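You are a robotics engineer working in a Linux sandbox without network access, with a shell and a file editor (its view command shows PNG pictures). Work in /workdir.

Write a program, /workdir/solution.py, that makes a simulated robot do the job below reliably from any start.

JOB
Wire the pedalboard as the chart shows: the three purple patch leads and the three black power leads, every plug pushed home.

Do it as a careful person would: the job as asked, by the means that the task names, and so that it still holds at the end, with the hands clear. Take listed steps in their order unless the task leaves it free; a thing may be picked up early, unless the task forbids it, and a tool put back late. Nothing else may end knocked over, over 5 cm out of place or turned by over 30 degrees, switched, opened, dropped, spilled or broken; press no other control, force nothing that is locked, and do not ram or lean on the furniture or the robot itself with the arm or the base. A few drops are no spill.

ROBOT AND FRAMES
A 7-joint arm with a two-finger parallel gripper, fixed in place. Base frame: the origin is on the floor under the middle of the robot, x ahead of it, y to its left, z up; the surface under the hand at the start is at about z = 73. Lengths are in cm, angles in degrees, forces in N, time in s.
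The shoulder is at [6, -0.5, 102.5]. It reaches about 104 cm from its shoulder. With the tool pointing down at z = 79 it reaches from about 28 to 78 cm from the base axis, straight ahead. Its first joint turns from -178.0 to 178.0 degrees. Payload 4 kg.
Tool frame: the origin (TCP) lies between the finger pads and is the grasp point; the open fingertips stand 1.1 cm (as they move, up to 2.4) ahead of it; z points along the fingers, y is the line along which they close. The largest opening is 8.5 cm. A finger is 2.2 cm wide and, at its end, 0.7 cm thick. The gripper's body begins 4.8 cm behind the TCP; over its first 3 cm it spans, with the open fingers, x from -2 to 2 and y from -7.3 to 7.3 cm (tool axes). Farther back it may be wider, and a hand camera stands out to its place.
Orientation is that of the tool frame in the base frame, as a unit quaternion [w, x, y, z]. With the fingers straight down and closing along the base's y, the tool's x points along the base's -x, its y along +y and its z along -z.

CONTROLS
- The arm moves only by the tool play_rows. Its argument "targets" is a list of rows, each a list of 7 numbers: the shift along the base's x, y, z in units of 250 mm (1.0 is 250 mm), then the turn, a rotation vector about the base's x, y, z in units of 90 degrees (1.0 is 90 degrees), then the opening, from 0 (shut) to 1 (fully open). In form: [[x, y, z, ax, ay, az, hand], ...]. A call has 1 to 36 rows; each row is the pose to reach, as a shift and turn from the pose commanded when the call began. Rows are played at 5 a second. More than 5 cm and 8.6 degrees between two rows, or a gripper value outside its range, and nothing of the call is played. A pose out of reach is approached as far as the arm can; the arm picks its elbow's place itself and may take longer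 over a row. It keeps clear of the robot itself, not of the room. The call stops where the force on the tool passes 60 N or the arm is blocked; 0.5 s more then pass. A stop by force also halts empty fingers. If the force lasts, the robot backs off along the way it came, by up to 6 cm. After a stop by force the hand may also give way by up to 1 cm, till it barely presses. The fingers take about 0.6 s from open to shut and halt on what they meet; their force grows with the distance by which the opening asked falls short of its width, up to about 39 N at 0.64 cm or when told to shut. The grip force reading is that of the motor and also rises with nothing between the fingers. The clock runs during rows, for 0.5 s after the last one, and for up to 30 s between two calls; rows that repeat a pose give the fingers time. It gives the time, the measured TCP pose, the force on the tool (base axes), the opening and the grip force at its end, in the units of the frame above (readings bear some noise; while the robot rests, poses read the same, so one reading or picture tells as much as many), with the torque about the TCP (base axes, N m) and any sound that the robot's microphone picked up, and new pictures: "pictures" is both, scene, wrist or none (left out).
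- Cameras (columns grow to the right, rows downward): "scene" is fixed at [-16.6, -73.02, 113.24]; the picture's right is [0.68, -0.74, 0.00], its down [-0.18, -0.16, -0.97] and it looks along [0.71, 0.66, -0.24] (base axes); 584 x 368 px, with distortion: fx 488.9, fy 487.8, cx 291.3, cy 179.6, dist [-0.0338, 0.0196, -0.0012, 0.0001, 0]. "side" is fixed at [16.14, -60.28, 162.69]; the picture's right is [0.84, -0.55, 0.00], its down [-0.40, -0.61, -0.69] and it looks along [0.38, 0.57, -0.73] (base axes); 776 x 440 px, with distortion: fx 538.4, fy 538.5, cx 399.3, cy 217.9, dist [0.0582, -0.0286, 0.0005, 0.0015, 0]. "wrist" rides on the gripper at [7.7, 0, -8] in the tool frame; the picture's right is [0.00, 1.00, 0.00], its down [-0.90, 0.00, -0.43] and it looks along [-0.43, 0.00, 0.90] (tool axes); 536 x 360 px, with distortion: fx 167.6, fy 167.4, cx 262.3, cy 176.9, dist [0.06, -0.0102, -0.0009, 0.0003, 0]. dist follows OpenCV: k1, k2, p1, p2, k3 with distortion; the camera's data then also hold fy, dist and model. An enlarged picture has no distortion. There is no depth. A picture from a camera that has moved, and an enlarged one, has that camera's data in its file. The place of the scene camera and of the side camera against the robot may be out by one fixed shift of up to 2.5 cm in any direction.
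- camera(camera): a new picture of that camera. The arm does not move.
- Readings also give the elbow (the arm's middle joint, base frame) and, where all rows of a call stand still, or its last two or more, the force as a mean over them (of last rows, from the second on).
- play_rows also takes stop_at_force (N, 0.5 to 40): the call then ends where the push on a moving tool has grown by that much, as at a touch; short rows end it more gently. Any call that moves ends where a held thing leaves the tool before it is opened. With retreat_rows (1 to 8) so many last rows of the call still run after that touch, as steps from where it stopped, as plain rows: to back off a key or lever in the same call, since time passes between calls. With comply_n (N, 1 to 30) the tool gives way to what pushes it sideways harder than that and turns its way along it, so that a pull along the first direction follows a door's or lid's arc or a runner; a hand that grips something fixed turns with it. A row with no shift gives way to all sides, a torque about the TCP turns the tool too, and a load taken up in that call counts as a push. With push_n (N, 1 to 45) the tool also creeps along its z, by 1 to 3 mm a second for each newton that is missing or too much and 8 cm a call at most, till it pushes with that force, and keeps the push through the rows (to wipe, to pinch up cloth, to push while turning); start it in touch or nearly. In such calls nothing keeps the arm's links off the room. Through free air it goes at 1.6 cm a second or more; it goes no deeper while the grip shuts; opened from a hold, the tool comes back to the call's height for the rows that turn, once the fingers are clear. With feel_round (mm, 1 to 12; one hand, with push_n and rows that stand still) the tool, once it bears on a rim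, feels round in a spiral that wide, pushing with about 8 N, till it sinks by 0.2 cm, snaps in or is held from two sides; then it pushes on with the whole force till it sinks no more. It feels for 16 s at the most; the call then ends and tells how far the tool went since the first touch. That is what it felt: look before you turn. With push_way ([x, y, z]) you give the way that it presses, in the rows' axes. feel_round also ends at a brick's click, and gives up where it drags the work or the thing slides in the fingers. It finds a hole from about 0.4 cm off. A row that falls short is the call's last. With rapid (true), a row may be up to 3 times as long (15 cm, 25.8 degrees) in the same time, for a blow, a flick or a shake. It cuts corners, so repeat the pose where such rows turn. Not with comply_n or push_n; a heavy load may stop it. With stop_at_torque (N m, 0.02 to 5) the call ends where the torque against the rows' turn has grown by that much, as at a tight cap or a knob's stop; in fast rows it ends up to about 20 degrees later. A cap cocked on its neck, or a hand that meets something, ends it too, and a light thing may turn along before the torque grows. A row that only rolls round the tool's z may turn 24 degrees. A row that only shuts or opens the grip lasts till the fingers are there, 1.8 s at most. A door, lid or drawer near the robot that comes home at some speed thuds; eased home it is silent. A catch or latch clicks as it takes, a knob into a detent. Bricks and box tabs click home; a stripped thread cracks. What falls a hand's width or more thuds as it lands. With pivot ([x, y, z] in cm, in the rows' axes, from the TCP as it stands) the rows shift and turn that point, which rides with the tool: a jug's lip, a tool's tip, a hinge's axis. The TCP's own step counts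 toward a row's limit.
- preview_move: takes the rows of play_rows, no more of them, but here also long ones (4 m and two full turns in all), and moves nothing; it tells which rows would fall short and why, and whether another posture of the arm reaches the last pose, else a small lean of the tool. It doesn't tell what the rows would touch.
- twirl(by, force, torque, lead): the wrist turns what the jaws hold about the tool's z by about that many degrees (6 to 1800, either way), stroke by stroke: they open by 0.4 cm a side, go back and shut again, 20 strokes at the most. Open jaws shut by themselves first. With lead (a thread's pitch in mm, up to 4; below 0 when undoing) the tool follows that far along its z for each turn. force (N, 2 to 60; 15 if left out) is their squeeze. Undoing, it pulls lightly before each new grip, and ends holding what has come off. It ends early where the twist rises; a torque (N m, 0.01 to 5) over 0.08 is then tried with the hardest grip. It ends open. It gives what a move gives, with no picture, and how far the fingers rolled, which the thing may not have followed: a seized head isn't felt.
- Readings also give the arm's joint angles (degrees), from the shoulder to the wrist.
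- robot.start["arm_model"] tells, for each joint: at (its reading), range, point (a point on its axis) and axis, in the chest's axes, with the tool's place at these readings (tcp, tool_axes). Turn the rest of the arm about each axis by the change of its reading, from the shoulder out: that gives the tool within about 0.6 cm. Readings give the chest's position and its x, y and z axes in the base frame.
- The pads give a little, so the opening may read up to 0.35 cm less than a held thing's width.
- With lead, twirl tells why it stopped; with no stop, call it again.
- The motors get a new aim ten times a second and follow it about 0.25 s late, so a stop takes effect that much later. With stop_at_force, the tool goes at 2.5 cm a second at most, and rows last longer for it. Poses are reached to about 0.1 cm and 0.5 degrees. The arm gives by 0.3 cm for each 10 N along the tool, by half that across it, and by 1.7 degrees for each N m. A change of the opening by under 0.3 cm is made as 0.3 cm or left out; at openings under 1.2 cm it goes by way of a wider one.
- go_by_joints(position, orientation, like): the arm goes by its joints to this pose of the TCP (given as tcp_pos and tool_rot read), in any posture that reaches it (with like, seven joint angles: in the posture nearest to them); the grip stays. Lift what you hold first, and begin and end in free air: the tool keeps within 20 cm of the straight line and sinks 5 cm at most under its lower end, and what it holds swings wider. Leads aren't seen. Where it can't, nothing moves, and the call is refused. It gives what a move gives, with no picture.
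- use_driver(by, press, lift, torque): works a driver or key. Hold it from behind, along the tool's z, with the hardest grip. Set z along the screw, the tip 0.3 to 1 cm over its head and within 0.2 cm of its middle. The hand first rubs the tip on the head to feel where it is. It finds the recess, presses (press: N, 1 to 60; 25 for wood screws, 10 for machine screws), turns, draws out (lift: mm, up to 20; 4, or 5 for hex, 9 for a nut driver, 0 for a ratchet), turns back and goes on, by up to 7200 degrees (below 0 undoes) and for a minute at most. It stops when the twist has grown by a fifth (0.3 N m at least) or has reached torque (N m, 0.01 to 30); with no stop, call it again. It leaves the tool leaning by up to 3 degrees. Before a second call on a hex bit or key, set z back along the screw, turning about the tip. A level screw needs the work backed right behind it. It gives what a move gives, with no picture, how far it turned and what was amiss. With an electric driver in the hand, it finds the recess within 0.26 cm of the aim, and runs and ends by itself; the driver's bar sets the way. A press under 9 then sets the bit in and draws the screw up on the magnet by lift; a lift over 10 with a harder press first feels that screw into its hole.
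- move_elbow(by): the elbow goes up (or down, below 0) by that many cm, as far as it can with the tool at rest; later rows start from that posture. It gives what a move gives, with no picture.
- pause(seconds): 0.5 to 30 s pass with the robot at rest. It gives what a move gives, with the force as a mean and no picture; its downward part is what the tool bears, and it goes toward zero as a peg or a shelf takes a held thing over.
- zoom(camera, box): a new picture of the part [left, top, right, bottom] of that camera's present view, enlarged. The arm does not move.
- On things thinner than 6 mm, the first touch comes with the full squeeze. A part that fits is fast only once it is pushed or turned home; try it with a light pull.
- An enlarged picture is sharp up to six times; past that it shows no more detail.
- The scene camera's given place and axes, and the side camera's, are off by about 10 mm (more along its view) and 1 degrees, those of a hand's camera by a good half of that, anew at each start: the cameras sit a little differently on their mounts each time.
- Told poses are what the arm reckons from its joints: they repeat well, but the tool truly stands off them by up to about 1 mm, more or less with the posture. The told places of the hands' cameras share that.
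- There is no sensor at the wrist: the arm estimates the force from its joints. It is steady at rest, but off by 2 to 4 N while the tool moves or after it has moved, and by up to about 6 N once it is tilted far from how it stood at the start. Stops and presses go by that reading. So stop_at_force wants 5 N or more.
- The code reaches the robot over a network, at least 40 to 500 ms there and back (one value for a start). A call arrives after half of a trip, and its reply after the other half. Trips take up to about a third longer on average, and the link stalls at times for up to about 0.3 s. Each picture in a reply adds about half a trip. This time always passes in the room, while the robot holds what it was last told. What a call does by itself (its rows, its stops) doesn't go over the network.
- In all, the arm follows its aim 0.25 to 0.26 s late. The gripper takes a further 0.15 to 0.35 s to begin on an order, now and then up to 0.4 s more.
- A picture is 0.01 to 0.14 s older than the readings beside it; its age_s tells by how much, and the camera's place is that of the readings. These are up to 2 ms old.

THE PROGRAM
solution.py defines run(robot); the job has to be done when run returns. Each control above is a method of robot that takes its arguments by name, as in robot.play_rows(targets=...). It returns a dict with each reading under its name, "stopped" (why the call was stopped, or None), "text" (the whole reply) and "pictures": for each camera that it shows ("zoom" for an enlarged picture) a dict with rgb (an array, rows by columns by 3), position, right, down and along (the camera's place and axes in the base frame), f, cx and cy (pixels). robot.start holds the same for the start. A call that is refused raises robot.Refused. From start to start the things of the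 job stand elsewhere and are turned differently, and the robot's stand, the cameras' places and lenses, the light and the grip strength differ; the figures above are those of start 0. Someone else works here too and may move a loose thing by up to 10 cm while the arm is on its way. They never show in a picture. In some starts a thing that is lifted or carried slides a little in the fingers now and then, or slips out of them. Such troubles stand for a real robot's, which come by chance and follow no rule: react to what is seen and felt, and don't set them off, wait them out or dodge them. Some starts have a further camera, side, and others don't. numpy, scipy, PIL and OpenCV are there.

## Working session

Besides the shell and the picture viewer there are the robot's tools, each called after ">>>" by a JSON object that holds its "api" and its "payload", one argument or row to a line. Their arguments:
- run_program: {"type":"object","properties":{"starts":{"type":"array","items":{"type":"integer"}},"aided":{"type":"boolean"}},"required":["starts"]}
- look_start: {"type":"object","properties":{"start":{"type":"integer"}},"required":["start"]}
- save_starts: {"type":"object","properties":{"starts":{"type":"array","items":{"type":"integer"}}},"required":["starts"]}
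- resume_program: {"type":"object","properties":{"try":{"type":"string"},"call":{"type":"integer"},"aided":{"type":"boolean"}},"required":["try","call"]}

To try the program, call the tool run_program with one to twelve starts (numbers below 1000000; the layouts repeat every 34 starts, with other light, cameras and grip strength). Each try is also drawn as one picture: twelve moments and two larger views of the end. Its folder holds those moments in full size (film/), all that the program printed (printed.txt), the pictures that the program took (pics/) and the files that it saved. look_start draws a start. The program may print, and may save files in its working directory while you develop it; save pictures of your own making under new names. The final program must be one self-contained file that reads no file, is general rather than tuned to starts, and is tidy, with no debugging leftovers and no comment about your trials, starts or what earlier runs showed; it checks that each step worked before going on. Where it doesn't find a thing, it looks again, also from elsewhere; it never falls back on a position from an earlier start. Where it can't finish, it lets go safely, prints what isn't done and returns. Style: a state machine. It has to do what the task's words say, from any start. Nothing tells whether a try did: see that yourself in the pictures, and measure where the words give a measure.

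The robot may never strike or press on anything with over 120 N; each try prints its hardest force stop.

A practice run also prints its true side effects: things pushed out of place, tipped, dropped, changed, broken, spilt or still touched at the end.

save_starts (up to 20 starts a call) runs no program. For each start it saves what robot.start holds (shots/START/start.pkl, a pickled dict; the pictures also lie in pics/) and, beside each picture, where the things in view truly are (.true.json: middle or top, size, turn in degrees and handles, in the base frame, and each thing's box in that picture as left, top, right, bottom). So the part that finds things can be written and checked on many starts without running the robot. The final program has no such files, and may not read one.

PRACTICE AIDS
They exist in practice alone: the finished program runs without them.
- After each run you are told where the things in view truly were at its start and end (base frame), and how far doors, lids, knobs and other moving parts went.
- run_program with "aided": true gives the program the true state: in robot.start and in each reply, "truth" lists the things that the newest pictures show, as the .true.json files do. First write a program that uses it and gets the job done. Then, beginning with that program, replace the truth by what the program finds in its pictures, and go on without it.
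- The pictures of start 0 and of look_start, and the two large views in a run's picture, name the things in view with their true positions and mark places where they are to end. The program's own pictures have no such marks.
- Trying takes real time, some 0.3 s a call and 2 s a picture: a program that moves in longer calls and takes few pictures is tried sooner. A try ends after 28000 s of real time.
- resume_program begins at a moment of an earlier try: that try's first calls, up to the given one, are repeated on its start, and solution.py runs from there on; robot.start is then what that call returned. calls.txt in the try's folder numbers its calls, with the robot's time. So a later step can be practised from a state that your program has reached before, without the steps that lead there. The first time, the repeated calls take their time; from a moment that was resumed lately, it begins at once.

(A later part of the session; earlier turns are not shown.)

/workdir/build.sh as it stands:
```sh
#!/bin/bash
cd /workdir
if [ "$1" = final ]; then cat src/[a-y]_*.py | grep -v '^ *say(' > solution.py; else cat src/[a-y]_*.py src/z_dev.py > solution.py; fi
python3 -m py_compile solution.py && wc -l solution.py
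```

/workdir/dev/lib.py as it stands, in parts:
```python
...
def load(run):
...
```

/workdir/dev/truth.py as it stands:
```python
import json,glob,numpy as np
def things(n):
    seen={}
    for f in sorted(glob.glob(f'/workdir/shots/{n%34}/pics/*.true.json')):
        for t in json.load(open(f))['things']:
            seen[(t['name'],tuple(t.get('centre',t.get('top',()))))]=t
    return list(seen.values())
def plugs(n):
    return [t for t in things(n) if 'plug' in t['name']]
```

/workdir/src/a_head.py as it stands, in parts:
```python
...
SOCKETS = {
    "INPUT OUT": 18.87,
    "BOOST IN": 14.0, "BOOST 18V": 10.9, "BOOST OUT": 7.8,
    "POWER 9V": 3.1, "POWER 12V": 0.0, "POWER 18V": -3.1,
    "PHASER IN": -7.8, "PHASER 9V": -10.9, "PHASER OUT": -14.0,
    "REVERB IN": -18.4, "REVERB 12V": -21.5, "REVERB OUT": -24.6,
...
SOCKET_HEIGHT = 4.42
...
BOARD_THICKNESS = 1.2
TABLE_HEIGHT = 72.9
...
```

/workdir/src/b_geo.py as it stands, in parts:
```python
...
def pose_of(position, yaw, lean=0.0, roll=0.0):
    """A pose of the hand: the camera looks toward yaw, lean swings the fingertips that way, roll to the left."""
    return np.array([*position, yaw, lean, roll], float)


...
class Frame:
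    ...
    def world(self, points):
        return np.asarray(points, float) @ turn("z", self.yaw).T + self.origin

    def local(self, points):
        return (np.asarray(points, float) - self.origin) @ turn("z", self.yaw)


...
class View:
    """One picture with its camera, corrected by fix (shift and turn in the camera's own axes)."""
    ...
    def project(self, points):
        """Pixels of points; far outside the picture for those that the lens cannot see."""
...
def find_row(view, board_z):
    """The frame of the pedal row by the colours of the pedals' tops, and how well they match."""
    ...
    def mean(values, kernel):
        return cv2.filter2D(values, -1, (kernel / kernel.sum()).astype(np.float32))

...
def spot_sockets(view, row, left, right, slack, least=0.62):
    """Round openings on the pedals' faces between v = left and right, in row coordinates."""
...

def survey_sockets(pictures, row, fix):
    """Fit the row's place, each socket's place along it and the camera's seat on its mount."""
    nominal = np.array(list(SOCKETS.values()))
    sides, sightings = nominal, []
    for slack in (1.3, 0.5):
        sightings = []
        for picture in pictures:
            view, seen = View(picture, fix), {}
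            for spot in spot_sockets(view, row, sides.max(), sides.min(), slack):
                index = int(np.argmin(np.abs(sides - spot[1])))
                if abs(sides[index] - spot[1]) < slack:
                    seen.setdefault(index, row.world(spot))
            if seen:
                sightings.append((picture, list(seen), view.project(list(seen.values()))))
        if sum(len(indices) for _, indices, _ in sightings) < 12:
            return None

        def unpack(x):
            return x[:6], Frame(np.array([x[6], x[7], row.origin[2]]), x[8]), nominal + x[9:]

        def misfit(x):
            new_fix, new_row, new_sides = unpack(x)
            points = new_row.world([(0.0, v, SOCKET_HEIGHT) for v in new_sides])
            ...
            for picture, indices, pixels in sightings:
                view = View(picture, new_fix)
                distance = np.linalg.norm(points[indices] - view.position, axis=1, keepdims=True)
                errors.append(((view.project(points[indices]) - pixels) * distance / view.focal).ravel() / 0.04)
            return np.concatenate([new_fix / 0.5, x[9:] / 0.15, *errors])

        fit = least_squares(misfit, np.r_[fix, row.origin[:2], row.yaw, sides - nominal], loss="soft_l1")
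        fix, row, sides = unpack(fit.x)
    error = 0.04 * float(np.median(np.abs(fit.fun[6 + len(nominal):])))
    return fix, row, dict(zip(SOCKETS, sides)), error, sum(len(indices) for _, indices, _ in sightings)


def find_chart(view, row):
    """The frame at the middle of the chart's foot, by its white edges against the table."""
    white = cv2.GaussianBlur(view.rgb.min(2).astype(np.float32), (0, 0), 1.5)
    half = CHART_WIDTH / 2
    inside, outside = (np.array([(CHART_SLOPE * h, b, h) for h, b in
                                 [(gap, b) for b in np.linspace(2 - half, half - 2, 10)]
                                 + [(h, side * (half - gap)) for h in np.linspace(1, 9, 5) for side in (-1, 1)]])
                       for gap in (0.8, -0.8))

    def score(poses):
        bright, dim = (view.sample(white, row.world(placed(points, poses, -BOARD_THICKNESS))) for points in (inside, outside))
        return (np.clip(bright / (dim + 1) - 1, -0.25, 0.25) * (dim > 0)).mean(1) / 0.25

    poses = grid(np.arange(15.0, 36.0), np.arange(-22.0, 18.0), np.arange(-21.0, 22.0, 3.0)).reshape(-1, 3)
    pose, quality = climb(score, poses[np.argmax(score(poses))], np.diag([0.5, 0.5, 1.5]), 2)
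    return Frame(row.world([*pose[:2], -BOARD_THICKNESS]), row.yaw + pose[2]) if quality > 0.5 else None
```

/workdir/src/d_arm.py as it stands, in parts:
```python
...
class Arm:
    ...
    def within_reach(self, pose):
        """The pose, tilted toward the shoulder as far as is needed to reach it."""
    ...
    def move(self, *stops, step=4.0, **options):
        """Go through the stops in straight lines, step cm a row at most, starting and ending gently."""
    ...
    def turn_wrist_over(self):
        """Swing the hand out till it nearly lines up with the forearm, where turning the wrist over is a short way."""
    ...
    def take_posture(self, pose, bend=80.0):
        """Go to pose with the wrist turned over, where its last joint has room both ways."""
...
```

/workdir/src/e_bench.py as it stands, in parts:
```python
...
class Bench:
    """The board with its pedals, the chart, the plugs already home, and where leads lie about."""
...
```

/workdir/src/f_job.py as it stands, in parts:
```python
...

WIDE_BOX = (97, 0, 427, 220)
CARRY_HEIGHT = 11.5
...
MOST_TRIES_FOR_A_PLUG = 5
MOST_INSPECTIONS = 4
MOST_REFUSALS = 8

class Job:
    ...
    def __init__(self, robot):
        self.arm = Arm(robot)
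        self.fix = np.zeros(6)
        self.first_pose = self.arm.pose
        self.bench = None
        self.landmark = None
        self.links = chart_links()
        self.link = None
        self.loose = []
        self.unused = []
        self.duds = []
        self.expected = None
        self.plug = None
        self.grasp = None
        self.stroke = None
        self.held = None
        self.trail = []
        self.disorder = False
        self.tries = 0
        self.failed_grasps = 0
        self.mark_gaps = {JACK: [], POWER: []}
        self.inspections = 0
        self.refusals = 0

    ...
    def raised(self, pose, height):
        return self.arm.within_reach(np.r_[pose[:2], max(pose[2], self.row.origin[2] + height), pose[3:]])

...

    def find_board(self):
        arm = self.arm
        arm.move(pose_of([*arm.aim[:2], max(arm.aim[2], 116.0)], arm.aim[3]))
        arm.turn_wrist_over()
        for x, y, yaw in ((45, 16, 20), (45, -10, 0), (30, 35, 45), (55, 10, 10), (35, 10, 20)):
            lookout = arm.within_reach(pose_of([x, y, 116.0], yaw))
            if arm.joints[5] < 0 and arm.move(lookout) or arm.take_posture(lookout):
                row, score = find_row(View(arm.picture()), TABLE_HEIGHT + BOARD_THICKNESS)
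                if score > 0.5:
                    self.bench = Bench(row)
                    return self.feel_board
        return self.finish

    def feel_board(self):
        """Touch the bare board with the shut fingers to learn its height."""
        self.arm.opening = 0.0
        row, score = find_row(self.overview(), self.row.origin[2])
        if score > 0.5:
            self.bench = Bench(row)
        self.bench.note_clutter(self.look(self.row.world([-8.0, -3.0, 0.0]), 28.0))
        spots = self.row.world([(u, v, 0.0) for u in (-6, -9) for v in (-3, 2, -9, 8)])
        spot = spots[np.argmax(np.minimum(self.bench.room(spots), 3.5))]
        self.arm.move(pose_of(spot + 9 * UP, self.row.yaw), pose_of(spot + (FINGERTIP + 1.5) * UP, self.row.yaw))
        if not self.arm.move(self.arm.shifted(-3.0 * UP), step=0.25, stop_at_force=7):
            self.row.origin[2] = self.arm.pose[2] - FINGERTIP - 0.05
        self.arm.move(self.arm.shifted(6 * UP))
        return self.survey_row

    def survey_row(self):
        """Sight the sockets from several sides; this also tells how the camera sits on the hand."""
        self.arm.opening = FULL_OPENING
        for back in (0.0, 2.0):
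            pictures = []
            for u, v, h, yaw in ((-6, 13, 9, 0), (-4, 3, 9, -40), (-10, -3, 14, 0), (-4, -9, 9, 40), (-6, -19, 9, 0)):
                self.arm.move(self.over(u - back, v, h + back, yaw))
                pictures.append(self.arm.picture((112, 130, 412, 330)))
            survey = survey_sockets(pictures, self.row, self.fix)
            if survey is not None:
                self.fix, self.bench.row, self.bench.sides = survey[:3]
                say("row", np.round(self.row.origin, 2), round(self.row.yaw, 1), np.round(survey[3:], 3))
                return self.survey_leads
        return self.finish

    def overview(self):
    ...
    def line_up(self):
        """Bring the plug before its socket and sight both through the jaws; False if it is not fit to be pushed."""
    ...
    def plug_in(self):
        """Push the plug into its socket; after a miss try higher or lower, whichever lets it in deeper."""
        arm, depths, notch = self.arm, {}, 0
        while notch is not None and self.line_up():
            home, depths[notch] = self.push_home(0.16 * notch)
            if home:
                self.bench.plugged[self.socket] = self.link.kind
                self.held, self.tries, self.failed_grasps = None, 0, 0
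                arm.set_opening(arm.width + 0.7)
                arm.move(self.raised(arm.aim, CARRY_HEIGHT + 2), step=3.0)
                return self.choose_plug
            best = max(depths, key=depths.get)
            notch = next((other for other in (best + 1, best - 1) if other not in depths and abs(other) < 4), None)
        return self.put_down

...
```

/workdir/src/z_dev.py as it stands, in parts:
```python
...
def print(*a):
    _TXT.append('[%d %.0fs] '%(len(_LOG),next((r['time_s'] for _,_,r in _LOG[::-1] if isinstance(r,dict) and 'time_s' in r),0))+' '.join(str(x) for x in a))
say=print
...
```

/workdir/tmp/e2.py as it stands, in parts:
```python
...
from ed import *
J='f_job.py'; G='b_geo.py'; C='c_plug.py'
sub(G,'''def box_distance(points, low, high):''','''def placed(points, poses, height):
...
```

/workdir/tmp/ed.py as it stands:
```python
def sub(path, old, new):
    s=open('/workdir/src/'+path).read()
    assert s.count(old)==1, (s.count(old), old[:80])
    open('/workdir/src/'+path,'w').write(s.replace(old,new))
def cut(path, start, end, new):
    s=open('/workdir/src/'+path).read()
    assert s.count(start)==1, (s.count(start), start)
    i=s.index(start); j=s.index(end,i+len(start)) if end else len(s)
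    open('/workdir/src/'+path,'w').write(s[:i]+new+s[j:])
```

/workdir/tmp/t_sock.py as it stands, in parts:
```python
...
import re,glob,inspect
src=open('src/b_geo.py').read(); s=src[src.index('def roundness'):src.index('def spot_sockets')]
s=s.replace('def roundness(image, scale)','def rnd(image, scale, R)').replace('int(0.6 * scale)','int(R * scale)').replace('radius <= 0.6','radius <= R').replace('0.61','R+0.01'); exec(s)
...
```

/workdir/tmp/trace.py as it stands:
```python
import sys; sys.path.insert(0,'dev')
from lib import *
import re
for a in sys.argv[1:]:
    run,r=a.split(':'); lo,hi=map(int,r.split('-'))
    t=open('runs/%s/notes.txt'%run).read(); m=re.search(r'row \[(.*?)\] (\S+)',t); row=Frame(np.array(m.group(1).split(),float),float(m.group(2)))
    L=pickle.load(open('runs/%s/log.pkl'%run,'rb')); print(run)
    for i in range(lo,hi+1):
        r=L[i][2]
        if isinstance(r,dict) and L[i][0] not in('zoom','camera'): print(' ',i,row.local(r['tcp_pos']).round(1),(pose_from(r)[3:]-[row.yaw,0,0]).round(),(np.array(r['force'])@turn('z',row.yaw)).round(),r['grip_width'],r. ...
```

View /workdir/tmp/show.png

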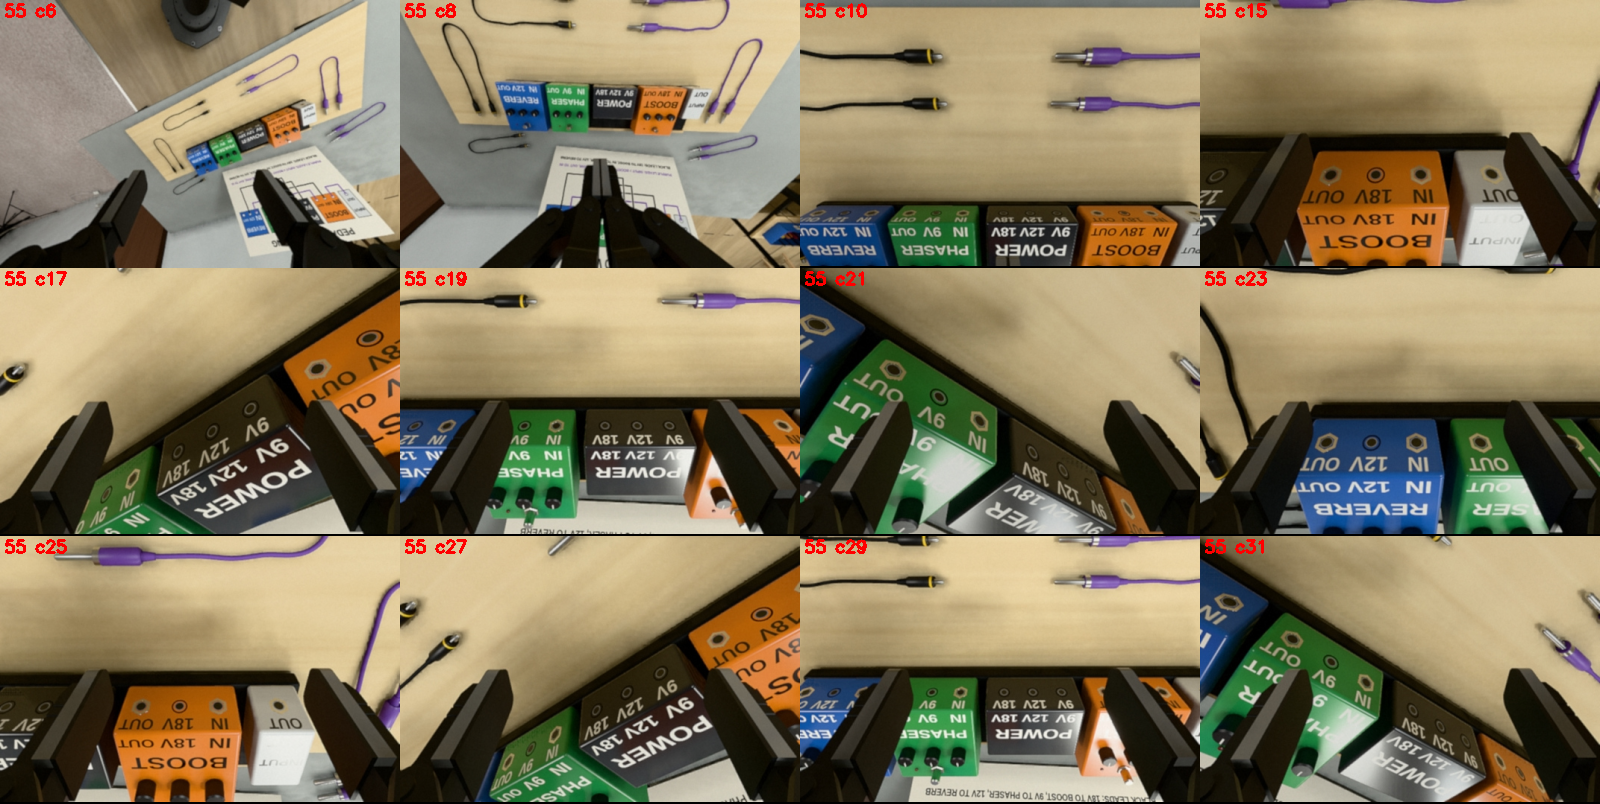

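```bash
cd /workdir && cat > tmp/d55.py <<'E'
import sys; sys.path.insert(0,'dev')
from lib import *
L,S,P,row=load('023_start55')
print(S['origin'],S['yaw'],S['fix'])
for i in range(10,14): print(i,L[i][0],L[i][2].get('tcp_pos'),L[i][2].get('stopped'),L[i][2].get('force'))
for p in P:
    if p['i']>=15:
        for sl in (1.3,2.5):
            sp=spot_sockets(View(p['pic']),row,19,-25,sl)
            print(p['i'],sl,[tuple(np.round(s[1:],2).tolist()) for s in sp])
E
python3 tmp/d55.py; cat runs/023_start55/pics/000_wrist.json | head -40
```

```text
[49.29 37.79 74.12] 46.74 [0. 0. 0. 0. 0. 0.]
10 zoom None None None
11 play_rows [47.33, 31.45, 77.97] None [-0.4, -0.2, 0.8]
12 play_rows [47.43, 31.45, 76.57] stopped in row 11: the force on the tool changed by as much as was asked; the commanded pose now lies on the row's line, as far along as the tool got [-0.1, 0.9, 1.3]
13 play_rows [47.38, 31.39, 82.58] None [-0.1, -0.6, -0.1]
15 1.3 []
15 2.5 [(19.27, 5.9), (8.17, 5.95), (14.37, 5.92), (11.27, 5.95), (0.39, 5.99)]
17 1.3 []
17 2.5 [(8.15, 6.18), (-7.04, 6.2), (3.56, 6.19), (0.54, 6.18), (-2.48, 6.19), (11.16, 6.19), (-10.04, 6.21)]
19 1.3 []
19 2.5 [(14.41, 5.79), (-18.05, 5.91), (-7.43, 5.9), (0.37, 5.85), (-2.74, 5.86), (3.48, 5.84), (-10.54, 5.89), (-21.14, 5.94)]
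21 1.3 [(-7.44, 5.72), (8.49, 5.63), (-2.65, 5.69), (0.51, 5.67), (3.67, 5.66)]
21 2.5 [(-7.44, 5.72), (-13.75, 5.75), (8.49, 5.63), (-18.23, 5.77), (-10.6, 5.74), (-2.65, 5.69), (0.51, 5.67), (3.67, 5.66)]
23 1.3 []
23 2.5 [(-24.23, 5.86), (-13.59, 5.83), (-18.0, 5.84), (-21.11, 5.86)]
25 1.3 []
25 2.5 [(19.29, 5.88), (14.39, 5.9), (8.18, 5.92), (11.29, 5.92), (0.4, 5.97)]
27 1.3 []
27 2.5 [(8.16, 6.14), (-7.14, 6.15), (-13.24, 6.16), (0.5, 6.15), (3.55, 6.15), (11.2, 6.16), (-2.54, 6.15), (-10.18, 6.16)]
29 1.3 []
29 2.5 [(-7.43, 5.88), (3.5, 5.82), (-2.72, 5.84), (0.39, 5.83), (-10.54, 5.88), (-21.16, 5.92), (14.48, 5.76), (-24.2, 5.86)]
31 1.3 [(-7.43, 5.68), (-13.75, 5.71), (8.5, 5.57), (14.84, 5.53), (-10.59, 5.7), (-2.64, 5.64), (0.53, 5.62), (3.68, 5.61)]
31 2.5 [(-7.43, 5.68), (-13.75, 5.71), (8.5, 5.57), (-18.22, 5.72), (14.84, 5.53), (-10.59, 5.7), (-2.64, 5.64), (0.53, 5.62), (3.68, 5.61)]
33 1.3 []
33 2.5 [(-18.0, 5.86), (-24.22, 5.88), (-13.59, 5.84), (-21.11, 5.87)]
{"position": [37.23, 9.62, 114.45], "right": [-0.0002, 1.0, -0.0002], "down": [0.903, 0.0003, 0.4298], "along": [0.4298, -0.0001, -0.903], "f": 167.6, "cx": 262.3, "cy": 176.9, "fy": 167.4, "dist": [0.06, -0.0102, -0.0009, 0.0003, 0], "model": "radial", "age_s": 0.034}
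```

```bash
cd /workdir && cat tmp/odd.py | head -50; python3 tmp/odd.py 023 | cut -c1-220 | head -90
```

```text
import sys,re,glob
for d in sorted(glob.glob('/workdir/runs/%s_start*'%sys.argv[1]),key=lambda s:int(s.split('start')[1])):
    if len(sys.argv)>2 and d.split('start')[1] not in sys.argv[2:]: continue
    out=[]; cur=''
    for l in open(d+'/notes.txt'):
        l=l.rstrip(); m=re.match(r'\[(\d+) (\d+)s\] +(.*)',l)
        if not m: out.append(l[:100]); continue
        c,t,x=m.groups(); odd=False
        if ' plug [' in x:
            cur=x.split(' plug')[0]; odd='PROPPED' in x or float(x.split('score ')[1].split()[0])<0.7
        elif x.startswith('gripped'): odd=abs(float(x.split()[1]))>0.3 or 'TILT' in x
        elif x.startswith('in hand'):
            f,dd,y,s1,s2=map(float,re.findall(r'-?[\d.]+',x)[:5]); odd=abs(f)>0.3 or abs(dd)>0.13 or s1<0.35 or s2<0.75
        elif x.startswith('follow'): q,a,b,y=map(float,re.findall(r'-?[\d.]+',x)); odd=q<0.85 or max(abs(a),abs(b),abs(y))>0.35
        elif x.startswith('socket'): odd=max(abs(float(a)) for a in re.findall(r'-?[\d.]+',x))>0.3
        elif x.startswith('seat'): o,s,q=map(float,x.split()[-3:]); odd=abs(o)>0.25 or abs(s)>0.25 or q<0.54
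        elif x.startswith('grasp'): odd='False' in x or abs(float(x.split('short ')[1].split()[0]))>0.2
        elif x.startswith('press'): odd=float(x.split()[2])>17
        elif x.startswith('stop'): odd=x.endswith(' 15')
        elif x.startswith(('row','All six')): odd=False
        elif x.startswith('chart'): odd=len(x.split('plugs')[1].split())!=12
        elif x.startswith('REFUSED go_by'): x='REF'; odd=True
        elif x.startswith('!!'): x='!! '+re.sub(r'out of reach, approached as far as the arm can: |\(1 is at the shoulder\)|None ','',x[3:])[:70]; odd=True
        else: odd=True
        if x=='MISS': x+=' '+cur
        if odd: out.append('c%s %s'%(c,re.sub(r' +',' ',x)))
    print('==',d.split('/')[-1],' | '.join(out))
== 023_start34 c66 MISS PHASER IN | c73 MISS PHASER IN | c80 MISS PHASER IN | c87 MISS PHASER IN | c90 put down [-9. -3. 1.] 0 back 11 | c110 gripped 0.07 d0.01 y0.00 (0.7 1.2) 1.27 TILT -3.6 | c170 in hand 0.33 d0.00 y-
== 023_start42 c63 in hand 0.03 d0.14 y0.02 (0.6 1.1) 1.27 | c116 in hand 0.40 d-0.36 y0.02 (0.4 1.2) 1.09 | c267 grasp False [-48. 32. 0.] short -0.09 width 1.12 | c270 put down [ 1. -33. 1.] 32 back 11 | c311 BOOST 18V
== 023_start46 c265 grasp False [ 0. 0. -7.] short -0.04 width 1.15 | c268 put down [ 9. -40. 1.] 61 back 6 | c288 gripped 0.31 d-0.38 y0.08 (0.8 0.7) 1.09 | c296 in hand 0.22 d-0.24 y0.12 (0.9 1.1) 1.09
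== 023_start47 c115 in hand 0.06 d-0.14 y0.08 (0.8 1.1) 1.12 | c153 POWER 12V plug [ 7.7 -33.5 0.6] -1 free 0.28 -1 score 0.57 0.65 | c319 grasp False [ 0. -10. 0.] short -0.02 width 1.28 | c322 put down [ 9. 31. 1.] -64
== 023_start48 c116 in hand 0.15 d0.14 y0.02 (0.9 1.0) 1.12 | c142 in hand 0.06 d0.15 y0.00 (1.0 1.0) 1.12 | c170 in hand -0.00 d0.14 y0.04 (0.9 1.0) 1.09 | c263 no grasp | c274 !! ['row 11 (row 11: joint 4 at its end ; 
== 023_start49 c265 grasp False [ 0. 0. -7.] short -0.01 width 1.12 | c268 put down [ 9. -32. 1.] 78 back 11 | c281 POWER 18V plug [ 8.1 -30.8 0.6] 108 free 0.17 -2 score 0.67 0.72 | c342 grasp False [0. 0. 7.] short 0.0
== 023_start50 c114 in hand 0.06 d0.14 y0.04 (0.9 1.1) 1.08 | c248 stop 2.11 15 | c267 grasp False [-0. 0. -7.] short -0.05 width 1.12 | c270 put down [ 9. -37. 1.] 72 back 6 | c338 !! ['row 10 (row 10: joint 4 at its en
== 023_start51 c266 grasp False [ 0. 10. 0.] short -0.03 width 1.12 | c269 put down [ 9. -41. 1.] 48 back 11 | c323 in hand 0.07 d0.23 y-0.06 (0.9 1.0) 1.12
== 023_start52 c268 grasp False [ 0. 0. -7.] short -0.06 width 1.12 | c271 put down [ -0. -33. 1.] 71 back 11 | c291 gripped 0.43 d-0.47 y-0.01 (0.7 0.6) 1.09 | c299 in hand 0.43 d-0.20 y-0.02 (1.0 1.1) 1.09 | c358 stop 
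== 023_start53 
== 023_start54 c116 in hand 0.36 d-0.24 y0.08 (0.9 1.0) 1.08 | c262 POWER 18V plug [ 28.8 -24.4 -0.6] 114 free 2.21 -0 score 0.69 0.91 | c262 no grasp | c274 !! ['row 17 (row 17: joint 4 at its end ; short by 0.3 cm and 
== 023_start55 c35 Not plugged: PHASER IN, BOOST OUT, POWER 9V, PHASER 9V, POWER 12V, REVERB 12V, PHASER OUT, REVERB IN, POWER 18V, BOOST 18V, BOOST IN, INPUT OUT.
```

```bash
cd /workdir && cat tmp/ed.py && cp -r src tmp/src_before_survey && python3 - <<'E'
import sys; sys.path.insert(0,'tmp')
p='src/b_geo.py'; s=open(p).read()
old=s[s.index('def survey_sockets'):s.index('        if sum(len(indices) for _, indices, _ in sightings) < 12:')]
new='''def match_sockets(spots, sides, slack):
    """The spot for each socket's index, by the least common shift that lines most of the spots up with sockets."""
    offsets = [(index, spot, spot - [0.0, side, SOCKET_HEIGHT]) for spot in spots for index, side in enumerate(sides)]
    shifts = sorted((offset for _, _, offset in offsets if abs(offset[1]) < slack), key=np.linalg.norm)
    return max(({index: spot for index, spot, offset in offsets if np.linalg.norm(offset - shift) < 0.5}
                for shift in shifts), key=len, default={})


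def survey_sockets(pictures, row, fix):
    """Fit the camera's seat on its mount, the row's place and each socket's place along it; None if too few show."""
    nominal = np.array(list(SOCKETS.values()))
    sides = nominal
    for slack in (3.0, 1.0, 0.5):
        sightings = []
        for picture in pictures:
            view = View(picture, fix)
            seen = match_sockets(spot_sockets(view, row, sides.max(), sides.min(), slack), sides, slack)
            if len(seen) > 1:
                sightings.append((picture, list(seen), view.project(row.world(list(seen.values())))))
'''
s=s.replace(old,new); open(p,'w').write(s)
E
cat > tmp/tsurvey.py <<'E'
import sys; sys.path.insert(0,'dev')
from lib import *
from multiprocessing import Pool
def one(a):
    run,seed=a
    try: L,S,P,row=load(run)
    except Exception as e: return run+' noload'
    rng=np.random.default_rng(seed); d=rng.normal(size=3)*[.6,.6,1.0]*(seed>0)
    def pert(p):
        p=dict(p); p['position']=np.array(p['position'])+d@np.array([p['right'],p['down'],p['along']]); return p
    cams=[p for p in P if p['box'] is None]; sv=[pert(p['pic']) for p in P if p['box']==[112,130,412,330]][:5]
    first=min(p['i'] for p in P if p['box']==[112,130,412,330])
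    r,sc=find_row(View(pert([c for c in cams if c['i']<first][-1]['pic'])),TABLE_HEIGHT+BOARD_THICKNESS); r.origin[2]=row.origin[2]
    t=time.time(); o=survey_sockets(sv,r,np.zeros(6))
    if o is None: return f'{run} {seed} d {d} NONE'
    df=o[0]+np.r_[d,0,0,0]-S['fix']
    bad=np.abs(df).max()>0.08
    return f'{"BAD " if bad else "ok  "}{run} {seed} fix {o[0]} dfix {df} n {o[4]} err {o[3]:.3f} t {time.time()-t:.1f}'
runs=[os.path.basename(d) for d in sorted(glob.glob('runs/02[23]_start*')+glob.glob('runs/01[568]_start*'))]
with Pool(os.cpu_count()) as p: out=p.map(one,[(r,0 if k==0 else i*7+k) for i,r in enumerate(runs) for k in range(3)])
print(len(out),sum(o.startswith('ok') for o in out)); print('\n'.join(o for o in out if not o.startswith('ok'))[:7000]); print(out[0])
E
nproc; OMP_NUM_THREADS=1 timeout 550 python3 tmp/tsurvey.py
```

```text
def sub(path, old, new):
    s=open('/workdir/src/'+path).read()
    assert s.count(old)==1, (s.count(old), old[:80])
    open('/workdir/src/'+path,'w').write(s.replace(old,new))
def cut(path, start, end, new):
    s=open('/workdir/src/'+path).read()
    assert s.count(start)==1, (s.count(start), start)
    i=s.index(start); j=s.index(end,i+len(start)) if end else len(s)
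    open('/workdir/src/'+path,'w').write(s[:i]+new+s[j:])
2
```

```bash
cd /workdir && sed -i "s/+glob.glob('runs\/01\[568\]_start\*')//; s/for k in range(3)/for k in range(2)/" tmp/tsurvey.py && OMP_NUM_THREADS=1 OPENBLAS_NUM_THREADS=1 timeout 570 python3 tmp/tsurvey.py
```

```text
48 45
BAD 023_start53 148 fix [-2.33  0.46 -0.98  1.08  5.96 -2.  ] dfix [-2.39 -0.15  0.7   1.    6.12 -1.86] n 17 err 0.028 t 7.4
BAD 023_start55 0 fix [-0.34 -0.6   1.41 -0.19  0.12  0.24] dfix [-0.34 -0.6   1.41 -0.19  0.12  0.24] n 32 err 0.007 t 7.3
BAD 023_start55 162 fix [-0.65 -0.41  1.13 -0.19  0.12  0.24] dfix [-0.34 -0.6   1.41 -0.19  0.12  0.24] n 32 err 0.007 t 7.2
ok  022_start34 0 fix [-1.   -0.14 -0.46  0.36 -0.4   0.18] dfix [ 0. -0.  0. -0. -0.  0.] n 30 err 0.005 t 7.5
```

```bash
cd /workdir && cat > tmp/d53.py <<'E'
import sys; sys.path.insert(0,'dev')
from lib import *
L,S,P,row=load('023_start53'); print(S['fix'],S['origin'],S['yaw'])
rng=np.random.default_rng(148); d=rng.normal(size=3)*[.6,.6,1.0]; print(d)
def pert(p):
    p=dict(p); p['position']=np.array(p['position'])+d@np.array([p['right'],p['down'],p['along']]); return p
cams=[p for p in P if p['box'] is None]; sv=[pert(p['pic']) for p in P if p['box']==[112,130,412,330]][:5]
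first=min(p['i'] for p in P if p['box']==[112,130,412,330])
r,sc=find_row(View(pert([c for c in cams if c['i']<first][-1]['pic'])),TABLE_HEIGHT+BOARD_THICKNESS); r.origin[2]=row.origin[2]
print(row.local(r.origin),r.yaw-row.yaw,sc)
sides=np.array(list(SOCKETS.values()))
for p in sv:
    t=time.time(); sp=spot_sockets(View(p),r,19,-25,3.0); t=time.time()-t
    m=match_sockets(sp,sides,3.0)
    print(round(t,2),len(sp),[tuple(np.round(s[1:],1).tolist()) for s in sp],'->',len(m),np.mean([m[i]-[0,sides[i],SOCKET_HEIGHT] for i in m],0))
E
python3 tmp/d53.py; grep -h "] row " runs/02[23]_start*/notes.txt runs/01[568]_start*/notes.txt | sed 's/.*\[\(.*\)\]$/\1/' | awk '{print $2+0}' | sort -n | uniq -c
```

```text
[ 0.17  0.12  0.65  0.08 -0.16 -0.14] [46.08  6.2  74.13] -0.17911077706429454
[ 0.11 -0.49  2.34]
[-1.21  0.85  0.  ] -0.06088922293570545 0.6235764622688293
0.85 6 [(17.5, 3.8), (7.4, 3.8), (13.0, 3.8), (10.2, 3.8), (0.3, 3.7), (8.2, 5.2)] -> 3 [ 0.   -0.68 -0.65]
0.87 7 [(6.8, 4.2), (-6.8, 4.2), (-12.3, 4.1), (0.0, 4.2), (2.7, 4.2), (-2.7, 4.2), (9.5, 4.2)] -> 3 [ 0.    0.01 -0.25]
0.87 7 [(11.9, 4.0), (-8.3, 3.9), (-1.1, 3.9), (1.8, 3.9), (-4.0, 3.9), (-11.2, 3.9), (-21.0, 3.9)] -> 4 [ 0.   -0.94 -0.5 ]
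0.9 8 [(-9.3, 4.2), (-14.7, 4.2), (4.4, 4.2), (-18.5, 4.1), (-5.2, 4.2), (-2.5, 4.2), (-12.0, 4.2), (0.2, 4.2)] -> 3 [ 0.    0.26 -0.23]
0.89 6 [(-19.4, 3.8), (-15.4, 3.8), (-25.0, 3.8), (-22.2, 3.8), (-24.2, 5.2), (-14.6, 5.2)] -> 3 [ 0.   -0.67 -0.64]
      1 21
      4 29
     11 30
     12 31
     10 32
      7 33
      6 34
      1 35
```

```bash
cd /workdir && python3 - <<'E'
import sys; sys.path.insert(0,'tmp')
from ed import *
sub('b_geo.py','''    return max(({index: spot for index, spot, offset in offsets if np.linalg.norm(offset - shift) < 0.5}
                for shift in shifts), key=len, default={})''','''    return max(({index: spot for index, spot, offset in offsets[::-1] if np.linalg.norm(offset - shift) < 1.0}
                for shift in shifts), key=len, default={})''')
sub('b_geo.py','''in sightings) < 12:''','''in sightings) < 15:''')
E
sed -i "s/for k in range(2)/for k in range(1,2)/; s/\[.6,.6,1.0\]\*(seed>0)/[.7,.7,1.1]*(seed>0)/" tmp/tsurvey.py && OMP_NUM_THREADS=1 OPENBLAS_NUM_THREADS=1 timeout 570 python3 tmp/tsurvey.py; sed -n '/c4[0-9]/p' /dev/null; sed -n 1,45p runs/023_start34/notes.txt | cut -c1-160
```

```text
24 22
BAD 023_start48 113 fix [-0.88  0.03 -1.36  0.17 -0.42 -0.02] dfix [-0.01  0.04 -0.    0.08 -0.   -0.06] n 34 err 0.007 t 7.5
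BAD 023_start55 162 fix [-0.71 -0.37  1.1  -0.19  0.12  0.24] dfix [-0.34 -0.6   1.41 -0.19  0.12  0.24] n 32 err 0.007 t 7.2
ok  022_start34 1 fix [-1.24 -0.72 -0.83  0.36 -0.4   0.18] dfix [ 0.  0.  0.  0. -0.  0.] n 30 err 0.005 t 7.6
[24 52s] row [47.11  6.61 74.18] -1.1 [8.e-03 3.e+01]
[42 85s] chart [21. -8. -1.] plugs b8,-38 b8,-34 b25,-35 b29,-36 b-16,-12 b-11,-12 p-16,7 p-11,7 p6,28 p6,32 p24,25 p20,27
[49 96s] PHASER IN plug [-15.6   6.8   0.7] -90 free 0.03 -1 score 1.09 1.09 
[54 107s]    grasp True [0. 0. 0.] short -0.03 width 1.27
[56 108s]    gripped 0.04 d-0.08 y0.04 (0.4 1.2) 1.27 
[63 129s]    in hand 0.14 d-0.04 y-0.06 (0.8 1.1) 1.27
[63 129s]    socket [-0.06  0.03]
[65 132s]    stop 0.15 9
[66 133s]    MISS
[70 138s]    in hand 0.01 d-0.05 y-0.01 (0.7 1.1) 1.27
[70 138s]    socket [-0.02  0.07]
[72 141s]    stop 0.16 9
[73 142s]    MISS
[77 146s]    in hand 0.11 d-0.08 y-0.01 (0.7 1.1) 1.27
[77 146s]    socket [0.05 0.01]
[79 150s]    stop 0.19 9
[80 151s]    MISS
[84 155s]    in hand -0.02 d-0.04 y0.00 (0.7 1.1) 1.27
[84 155s]    socket [-0.05 -0.03]
[86 159s]    stop 0.20 9
[87 160s]    MISS
[90 163s]    put down [-9. -3.  1.] 0 back 11
[97 178s]    follow 1.00 [ 0.08 -0.11] 0.05
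[103 186s] PHASER IN plug [-9.1 -3.   0.7] 4 free 0.21 -5 score 0.94 1.06 
[108 194s]    grasp True [0. 0. 0.] short -0.04 width 1.27
[110 195s]    gripped 0.07 d0.01 y0.00 (0.7 1.2) 1.27 TILT -3.6
[117 215s]    in hand -0.03 d-0.00 y-0.04 (0.7 1.1) 1.27
[117 215s]    socket [-0.07  0.07]
[119 220s]    stop 1.85 9
[120 222s]    press 2.92 12 2 
[121 223s]    press 3.15 11 0 snap
[131 238s] BOOST OUT plug [-12.9   4.2   0.7] 57 free 0.13 1 score 1.09 1.11 
[136 247s]    grasp True [0. 0. 0.] short -0.07 width 1.27
[138 248s]    gripped 0.17 d-0.14 y-0.10 (0.7 1.2) 1.27 
[143 258s]    in hand 0.21 d0.02 y-0.06 (0.9 1.2) 1.27
[143 258s]    socket [0.14 0.01]
[145 263s]    stop 2.07 9
[146 265s]    press 2.94 10 4 
[147 266s]    press 3.08 10 3 snap
[156 279s] POWER 9V plug [-15.6 -11.9   0.6] 89 free -0.06 -3 score 0.87 0.87 
[161 289s]    grasp True [0. 0. 0.] short -0.02 width 1.12
[163 290s]    gripped 0.20 d-0.20 y-0.13 (0.6 0.7) 1.12 
[170 311s]    in hand 0.33 d0.00 y-0.05 (0.7 1.1) 1.09
[170 311s]    socket [-0.04  0.02]
[172 315s]    stop 0.42 9
```

```bash
cd /workdir && python3 tmp/show.py 3 520 023_start34:56,63,70,84,110,117 && python3 tmp/trace.py 023_start34:60-88 | cut -c1-170; grep -l MISS runs/0[12][0-9]_start*/notes.txt | grep -E '01[5-8]|02[23]' | while read f; do echo $f $(grep -E "stop|MISS|snap|put down" $f | grep -B1 -A2 MISS | sed 's/.*s\] *//' | grep -v MISS | tr '\n' ';' | cut -c1-260); done
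```

```text
023_start34
  60 [-6.4 -7.9  6.2] [-0.  0.  0.] [-0.  0. -1.] 1.27  
  61 [-6.4 -7.9  6.2] [-0.  0.  0.] [-0.  0. -1.] 1.27  
  63 [-5.7 -7.7  6.1] [-0. -0. -0.] [-1. -1. -1.] 1.27  
  64 [-4.9 -7.8  6.3] [-0.  0. -0.] [-1. -0. -2.] 1.27  stopped in row 6: the force on the tool changed by as much as was asked; the commanded pose now lies on the row's 
  65 [-4.9 -7.7  6.3] [ 0.  0. -0.] [-4. -0. -1.] 1.27  
  66 [-6.5 -7.7  6.2] [-0.  0. -0.] [ 0. -1. -0.] 1.27  
  67 [-6.6 -7.7  6.2] [-0. -0.  0.] [-0. -0. -1.] 1.27  
  68 [-6.6 -7.7  6.2] [-0. -0.  0.] [-0. -0. -1.] 1.27  
  70 [-5.7 -7.7  6.3] [-0. -0. -0.] [-0.  0. -0.] 1.27  
  71 [-4.9 -7.7  6.3] [ 0. -0. -0.] [ 1. -0. -2.] 1.27  stopped in row 6: the force on the tool changed by as much as was asked; the commanded pose now lies on the row's 
  72 [-4.9 -7.6  6.3] [-0. -0. -0.] [-1. -1. -2.] 1.27  
  73 [-6.5 -7.6  6.4] [0. 0. 0.] [-0. -1. -1.] 1.27  
  74 [-6.6 -7.7  6.2] [ 0. -0. -0.] [ 0. -1. -0.] 1.27  
  75 [-6.6 -7.7  6.2] [ 0.  0. -0.] [ 0. -1. -0.] 1.27  
  77 [-5.7 -7.7  6.5] [ 0. -0.  0.] [-1. -1. -1.] 1.27  
  78 [-4.9 -7.6  6.5] [ 0. -0.  0.] [-1.  0.  0.] 1.27  stopped in row 6: the force on the tool changed by as much as was asked; the commanded pose now lies on the row's 
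  79 [-4.9 -7.6  6.5] [ 0. -0.  0.] [-4.  0.  1.] 1.27  
  80 [-6.5 -7.6  6.5] [ 0. -0.  0.] [-0. -1. -2.] 1.27  
  81 [-6.6 -7.7  6.2] [-0.  0. -0.] [-0. -1. -1.] 1.27  
  82 [-6.6 -7.7  6.2] [-0.  0. -0.] [-0. -1. -1.] 1.27  
  84 [-5.7 -7.6  6.7] [ 0. -0.  0.] [-1. -1. -1.] 1.27  
  85 [-4.9 -7.7  6.7] [-0. -0.  0.] [-1. -0. -1.] 1.27  stopped in row 7: the force on the tool changed by as much as was asked; the commanded pose now lies on the row's 
  86 [-4.9 -7.8  6.7] [-0. -0.  0.] [-4. -0. -0.] 1.27  
  87 [-6.5 -7.6  6.7] [ 0.  0. -0.] [-1. -0. -0.] 1.27  
  88 [-6.6 -7.6 12.5] [ 0.  0. -0.] [-1. -0. -1.] 1.27  
runs/015_start14/notes.txt stop 0.89;stop 2.02;press 3.11 10 -3 snap;--;stop 1.44;stop 0.25;stop 1.46;stop 0.77;put down [-8. 18. 1.] 0;stop 1.10;stop 1.14;stop 1.10;put down [-8. 18. 1.] 0;stop 1.31;stop 1.20;stop 0.37;put down [-8. 18. 1.] 0;stop 1.70;--;stop 1.51;stop 1.97;press 3
runs/015_start17/notes.txt stop 1.53;stop 2.02;press 3.11 11 -4 snap;
runs/015_start18/notes.txt stop 1.52;stop 2.01;press 3.19 9 -3 snap;
runs/015_start19/notes.txt stop 1.43;stop 1.95;press 3.13 10 1 snap;
runs/015_start20/notes.txt stop 1.48;stop 2.00;press 3.14 10 -1 snap;
runs/015_start8/notes.txt stop 1.45;stop 2.07;press 3.19 10 1 snap;
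runs/015_start9/notes.txt stop 1.37;stop 1.93;press 2.97 10 1 snap;--;stop 0.27;stop 0.31;stop 0.33;put down [ -6. -14. 1.] 0;stop 0.27;stop 0.36;stop 0.32;put down [ -6. -14. 1.] 0;stop 0.23;put down [ -6. -14. 1.] 0;stop 0.42;
runs/016_start25/notes.txt stop 0.18 9;stop 0.17 9;stop 1.56 9;press 3.16 13 3 snap;--;stop -0.16 9;put down [-6. 27. 1.] 0;put down [-2. 32. 1.] 19;--;stop 1.39 15;stop 1.38 9;stop 1.42 15;stop 1.39 9;stop 1.42 15;stop 0.74 9;stop 0.72 15;put down [-4. 24. 1.] 0;stop 1.45 9;
runs/018_start21/notes.txt stop 1.19 15;stop 0.12 9;stop 1.48 9;stop 1.80 15;stop 0.92 9;stop 1.98 15;--;stop 0.24 9;stop 0.12 9;press 1.69 12 -2 snap;stop 0.67 9;stop 0.06 9;press 1.07 11 2 snap;
runs/022_start34/notes.txt stop 0.46 9;stop 0.51 9;put down [-6. -0. 1.] 0 back 11;put down [-6. -1. 1.] -37 back 11;
runs/022_start41/notes.txt stop 0.43 9;stop 0.97 9;stop 1.99 15;
runs/023_start34/notes.txt stop 0.15 9;stop 0.16 9;stop 0.19 9;stop 0.20 9;put down [-9. -3. 1.] 0 back 11;stop 1.85 9;
```

View /workdir/tmp/show.png

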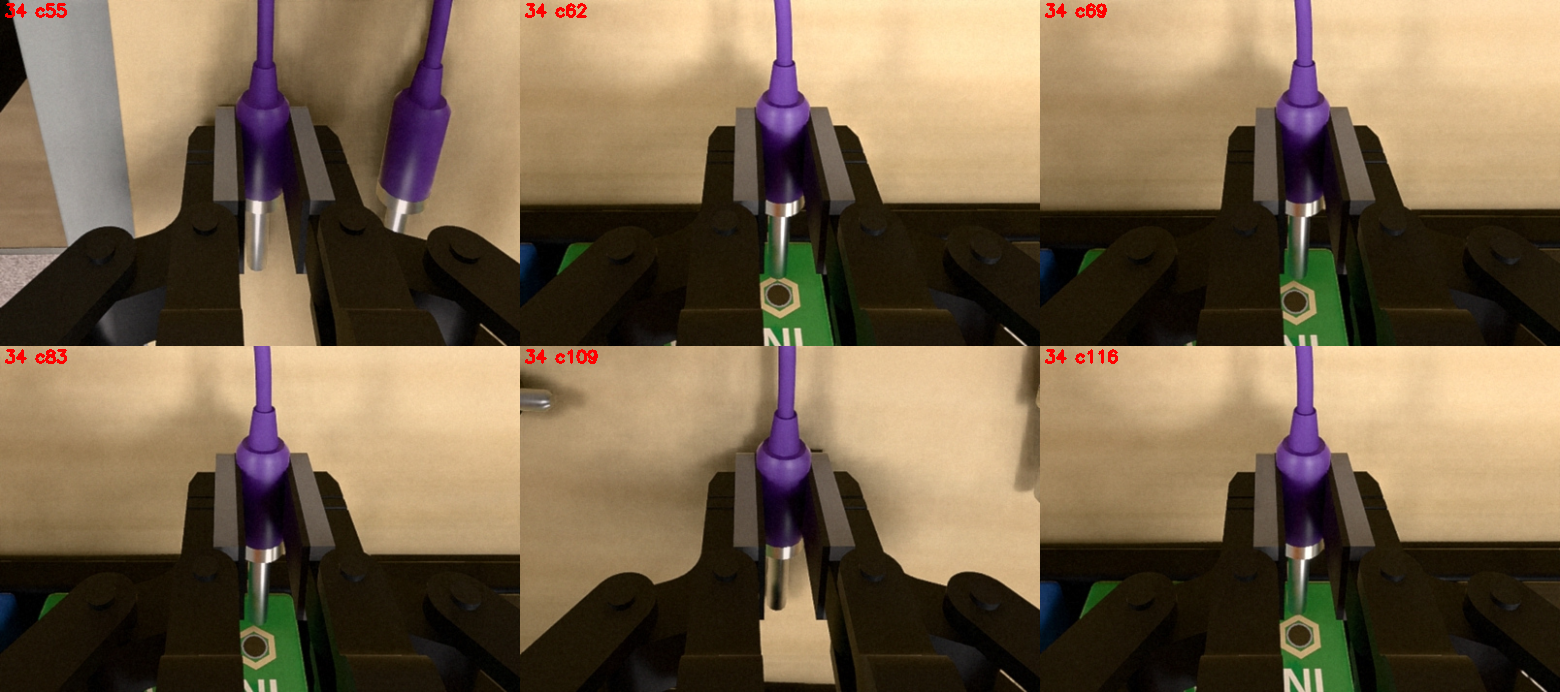

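```bash
cd /workdir && python3 - <<'E'
import sys; sys.path.insert(0,'tmp')
from ed import *
sub('f_job.py','''        while notch is not None and self.line_up():
''','''        while len(depths) < MOST_PUSHES and self.line_up():
''')
sub('f_job.py','''            best = max(depths, key=depths.get)
            notch = next((other for other in (best + 1, best - 1) if other not in depths and abs(other) < 4), None)
''','''            best = max(depths, key=lambda tried: depths[tried] - 0.06 * abs(tried))
            notch = min((other for other in range(3, -4, -1) if other not in depths), key=lambda other: abs(other - best))
''')
sub('f_job.py','MOST_INSPECTIONS = 4\n','MOST_PUSHES = 5\nMOST_INSPECTIONS = 4\n')
sub('f_job.py','''                say("row", np.round(self.row.origin, 2), round(self.row.yaw, 1), np.round(survey[3:], 3))
                return self.survey_leads
        return self.finish
''','''                say("row", np.round(self.row.origin, 2), round(self.row.yaw, 1), np.round(self.fix, 2))
                return self.survey_leads
        self.arm.move(self.raised(self.arm.aim, 28))
        return self.find_board
''')
sub('f_job.py','self.fix, self.bench.row, self.bench.sides = survey[:3]','self.fix, self.bench.row, self.bench.sides = survey')
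cut('b_geo.py','    error = 0.04 * float','\n\n\ndef find_chart','    return fix, row, dict(zip(SOCKETS, sides))')
cut('f_job.py','    def find_board(self):','    def feel_board','''    def find_board(self):
        """Look for the pedal row from the lookouts not yet tried."""
        arm = self.arm
        arm.move(pose_of([*arm.aim[:2], max(arm.aim[2], LOOKOUT_HEIGHT)], arm.aim[3]))
        arm.turn_wrist_over()
        for x, y, yaw in self.lookouts:
            lookout = arm.within_reach(pose_of([x, y, LOOKOUT_HEIGHT], yaw))
            if arm.joints[5] < 0 and arm.move(lookout) or arm.take_posture(lookout):
                row, score = find_row(View(arm.picture()), TABLE_HEIGHT + BOARD_THICKNESS)
                if score > 0.5:
                    self.bench = Bench(row)
                    return self.feel_board
        return self.finish

''')
sub('f_job.py','WIDE_BOX = (97','LOOKOUTS = (45, 16, 20), (45, -10, 0), (30, 35, 45), (55, 10, 10), (35, 10, 20), (40, -30, -30)\nLOOKOUT_HEIGHT = 116.0\nWIDE_BOX = (97')
sub('f_job.py','        self.bench = None\n','        self.lookouts = iter(LOOKOUTS)\n        self.bench = None\n')
E
./build.sh; cat > tmp/rowscores.py <<'E'
import sys; sys.path.insert(0,'dev')
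from lib import *
o=[]
for d in sorted(glob.glob('runs/02[23]_start*')+glob.glob('runs/01[56]_start*')):
    run=os.path.basename(d)
    try: L,S,P,row=load(run)
    except Exception: continue
    first=min(p['i'] for p in P if p['box']==[112,130,412,330])
    cams=[p for p in P if p['box'] is None and p['i']<first]
    o.append(run[:3]+'_'+run.split('start')[1]+':'+'/'.join('%.2f'%find_row(View(c['pic']),74.1)[1] for c in cams))
print(' '.join(o))
E
timeout 500 python3 tmp/rowscores.py
```

```text
1617 solution.py
015_12:0.79/0.79 015_13:0.59/0.79 015_14:0.71/0.68 015_15:0.80/0.79 015_16:0.73/0.73 015_17:0.76/0.75 015_18:0.80/0.75 015_19:0.77/0.79 015_20:0.76/0.79 015_4:0.73/0.68 015_8:0.77/0.72 015_9:0.79/0.79 016_22:0.79/0.71 016_23:0.76/0.74 016_24:0.75/0.75 016_25:0.73/0.67 016_27:0.68/0.62 016_28:0.72/0.75 016_29:0.76/0.77 016_30:0.74/0.76 016_31:0.47/0.76/0.74 016_32:0.74/0.77 016_33:0.77/0.73 022_34:0.75/0.75 022_35:0.78/0.75 022_36:0.73/0.77 022_37:0.70/0.67 022_38:0.80/0.78 022_39:0.73/0.77 022_40:0.74/0.76 022_41:0.73/0.74 022_42:0.74/0.76 022_43:0.74/0.69 022_44:0.69/0.74 022_45:0.75/0.77 023_34:0.75/0.75 023_42:0.75/0.76 023_46:0.70/0.68 023_47:0.77/0.77 023_48:0.76/0.66 023_49:0.71/0.67 023_50:0.75/0.73 023_51:0.78/0.78 023_52:0.70/0.72 023_53:0.78/0.80 023_54:0.75/0.78 023_55:0.70/0.74
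```

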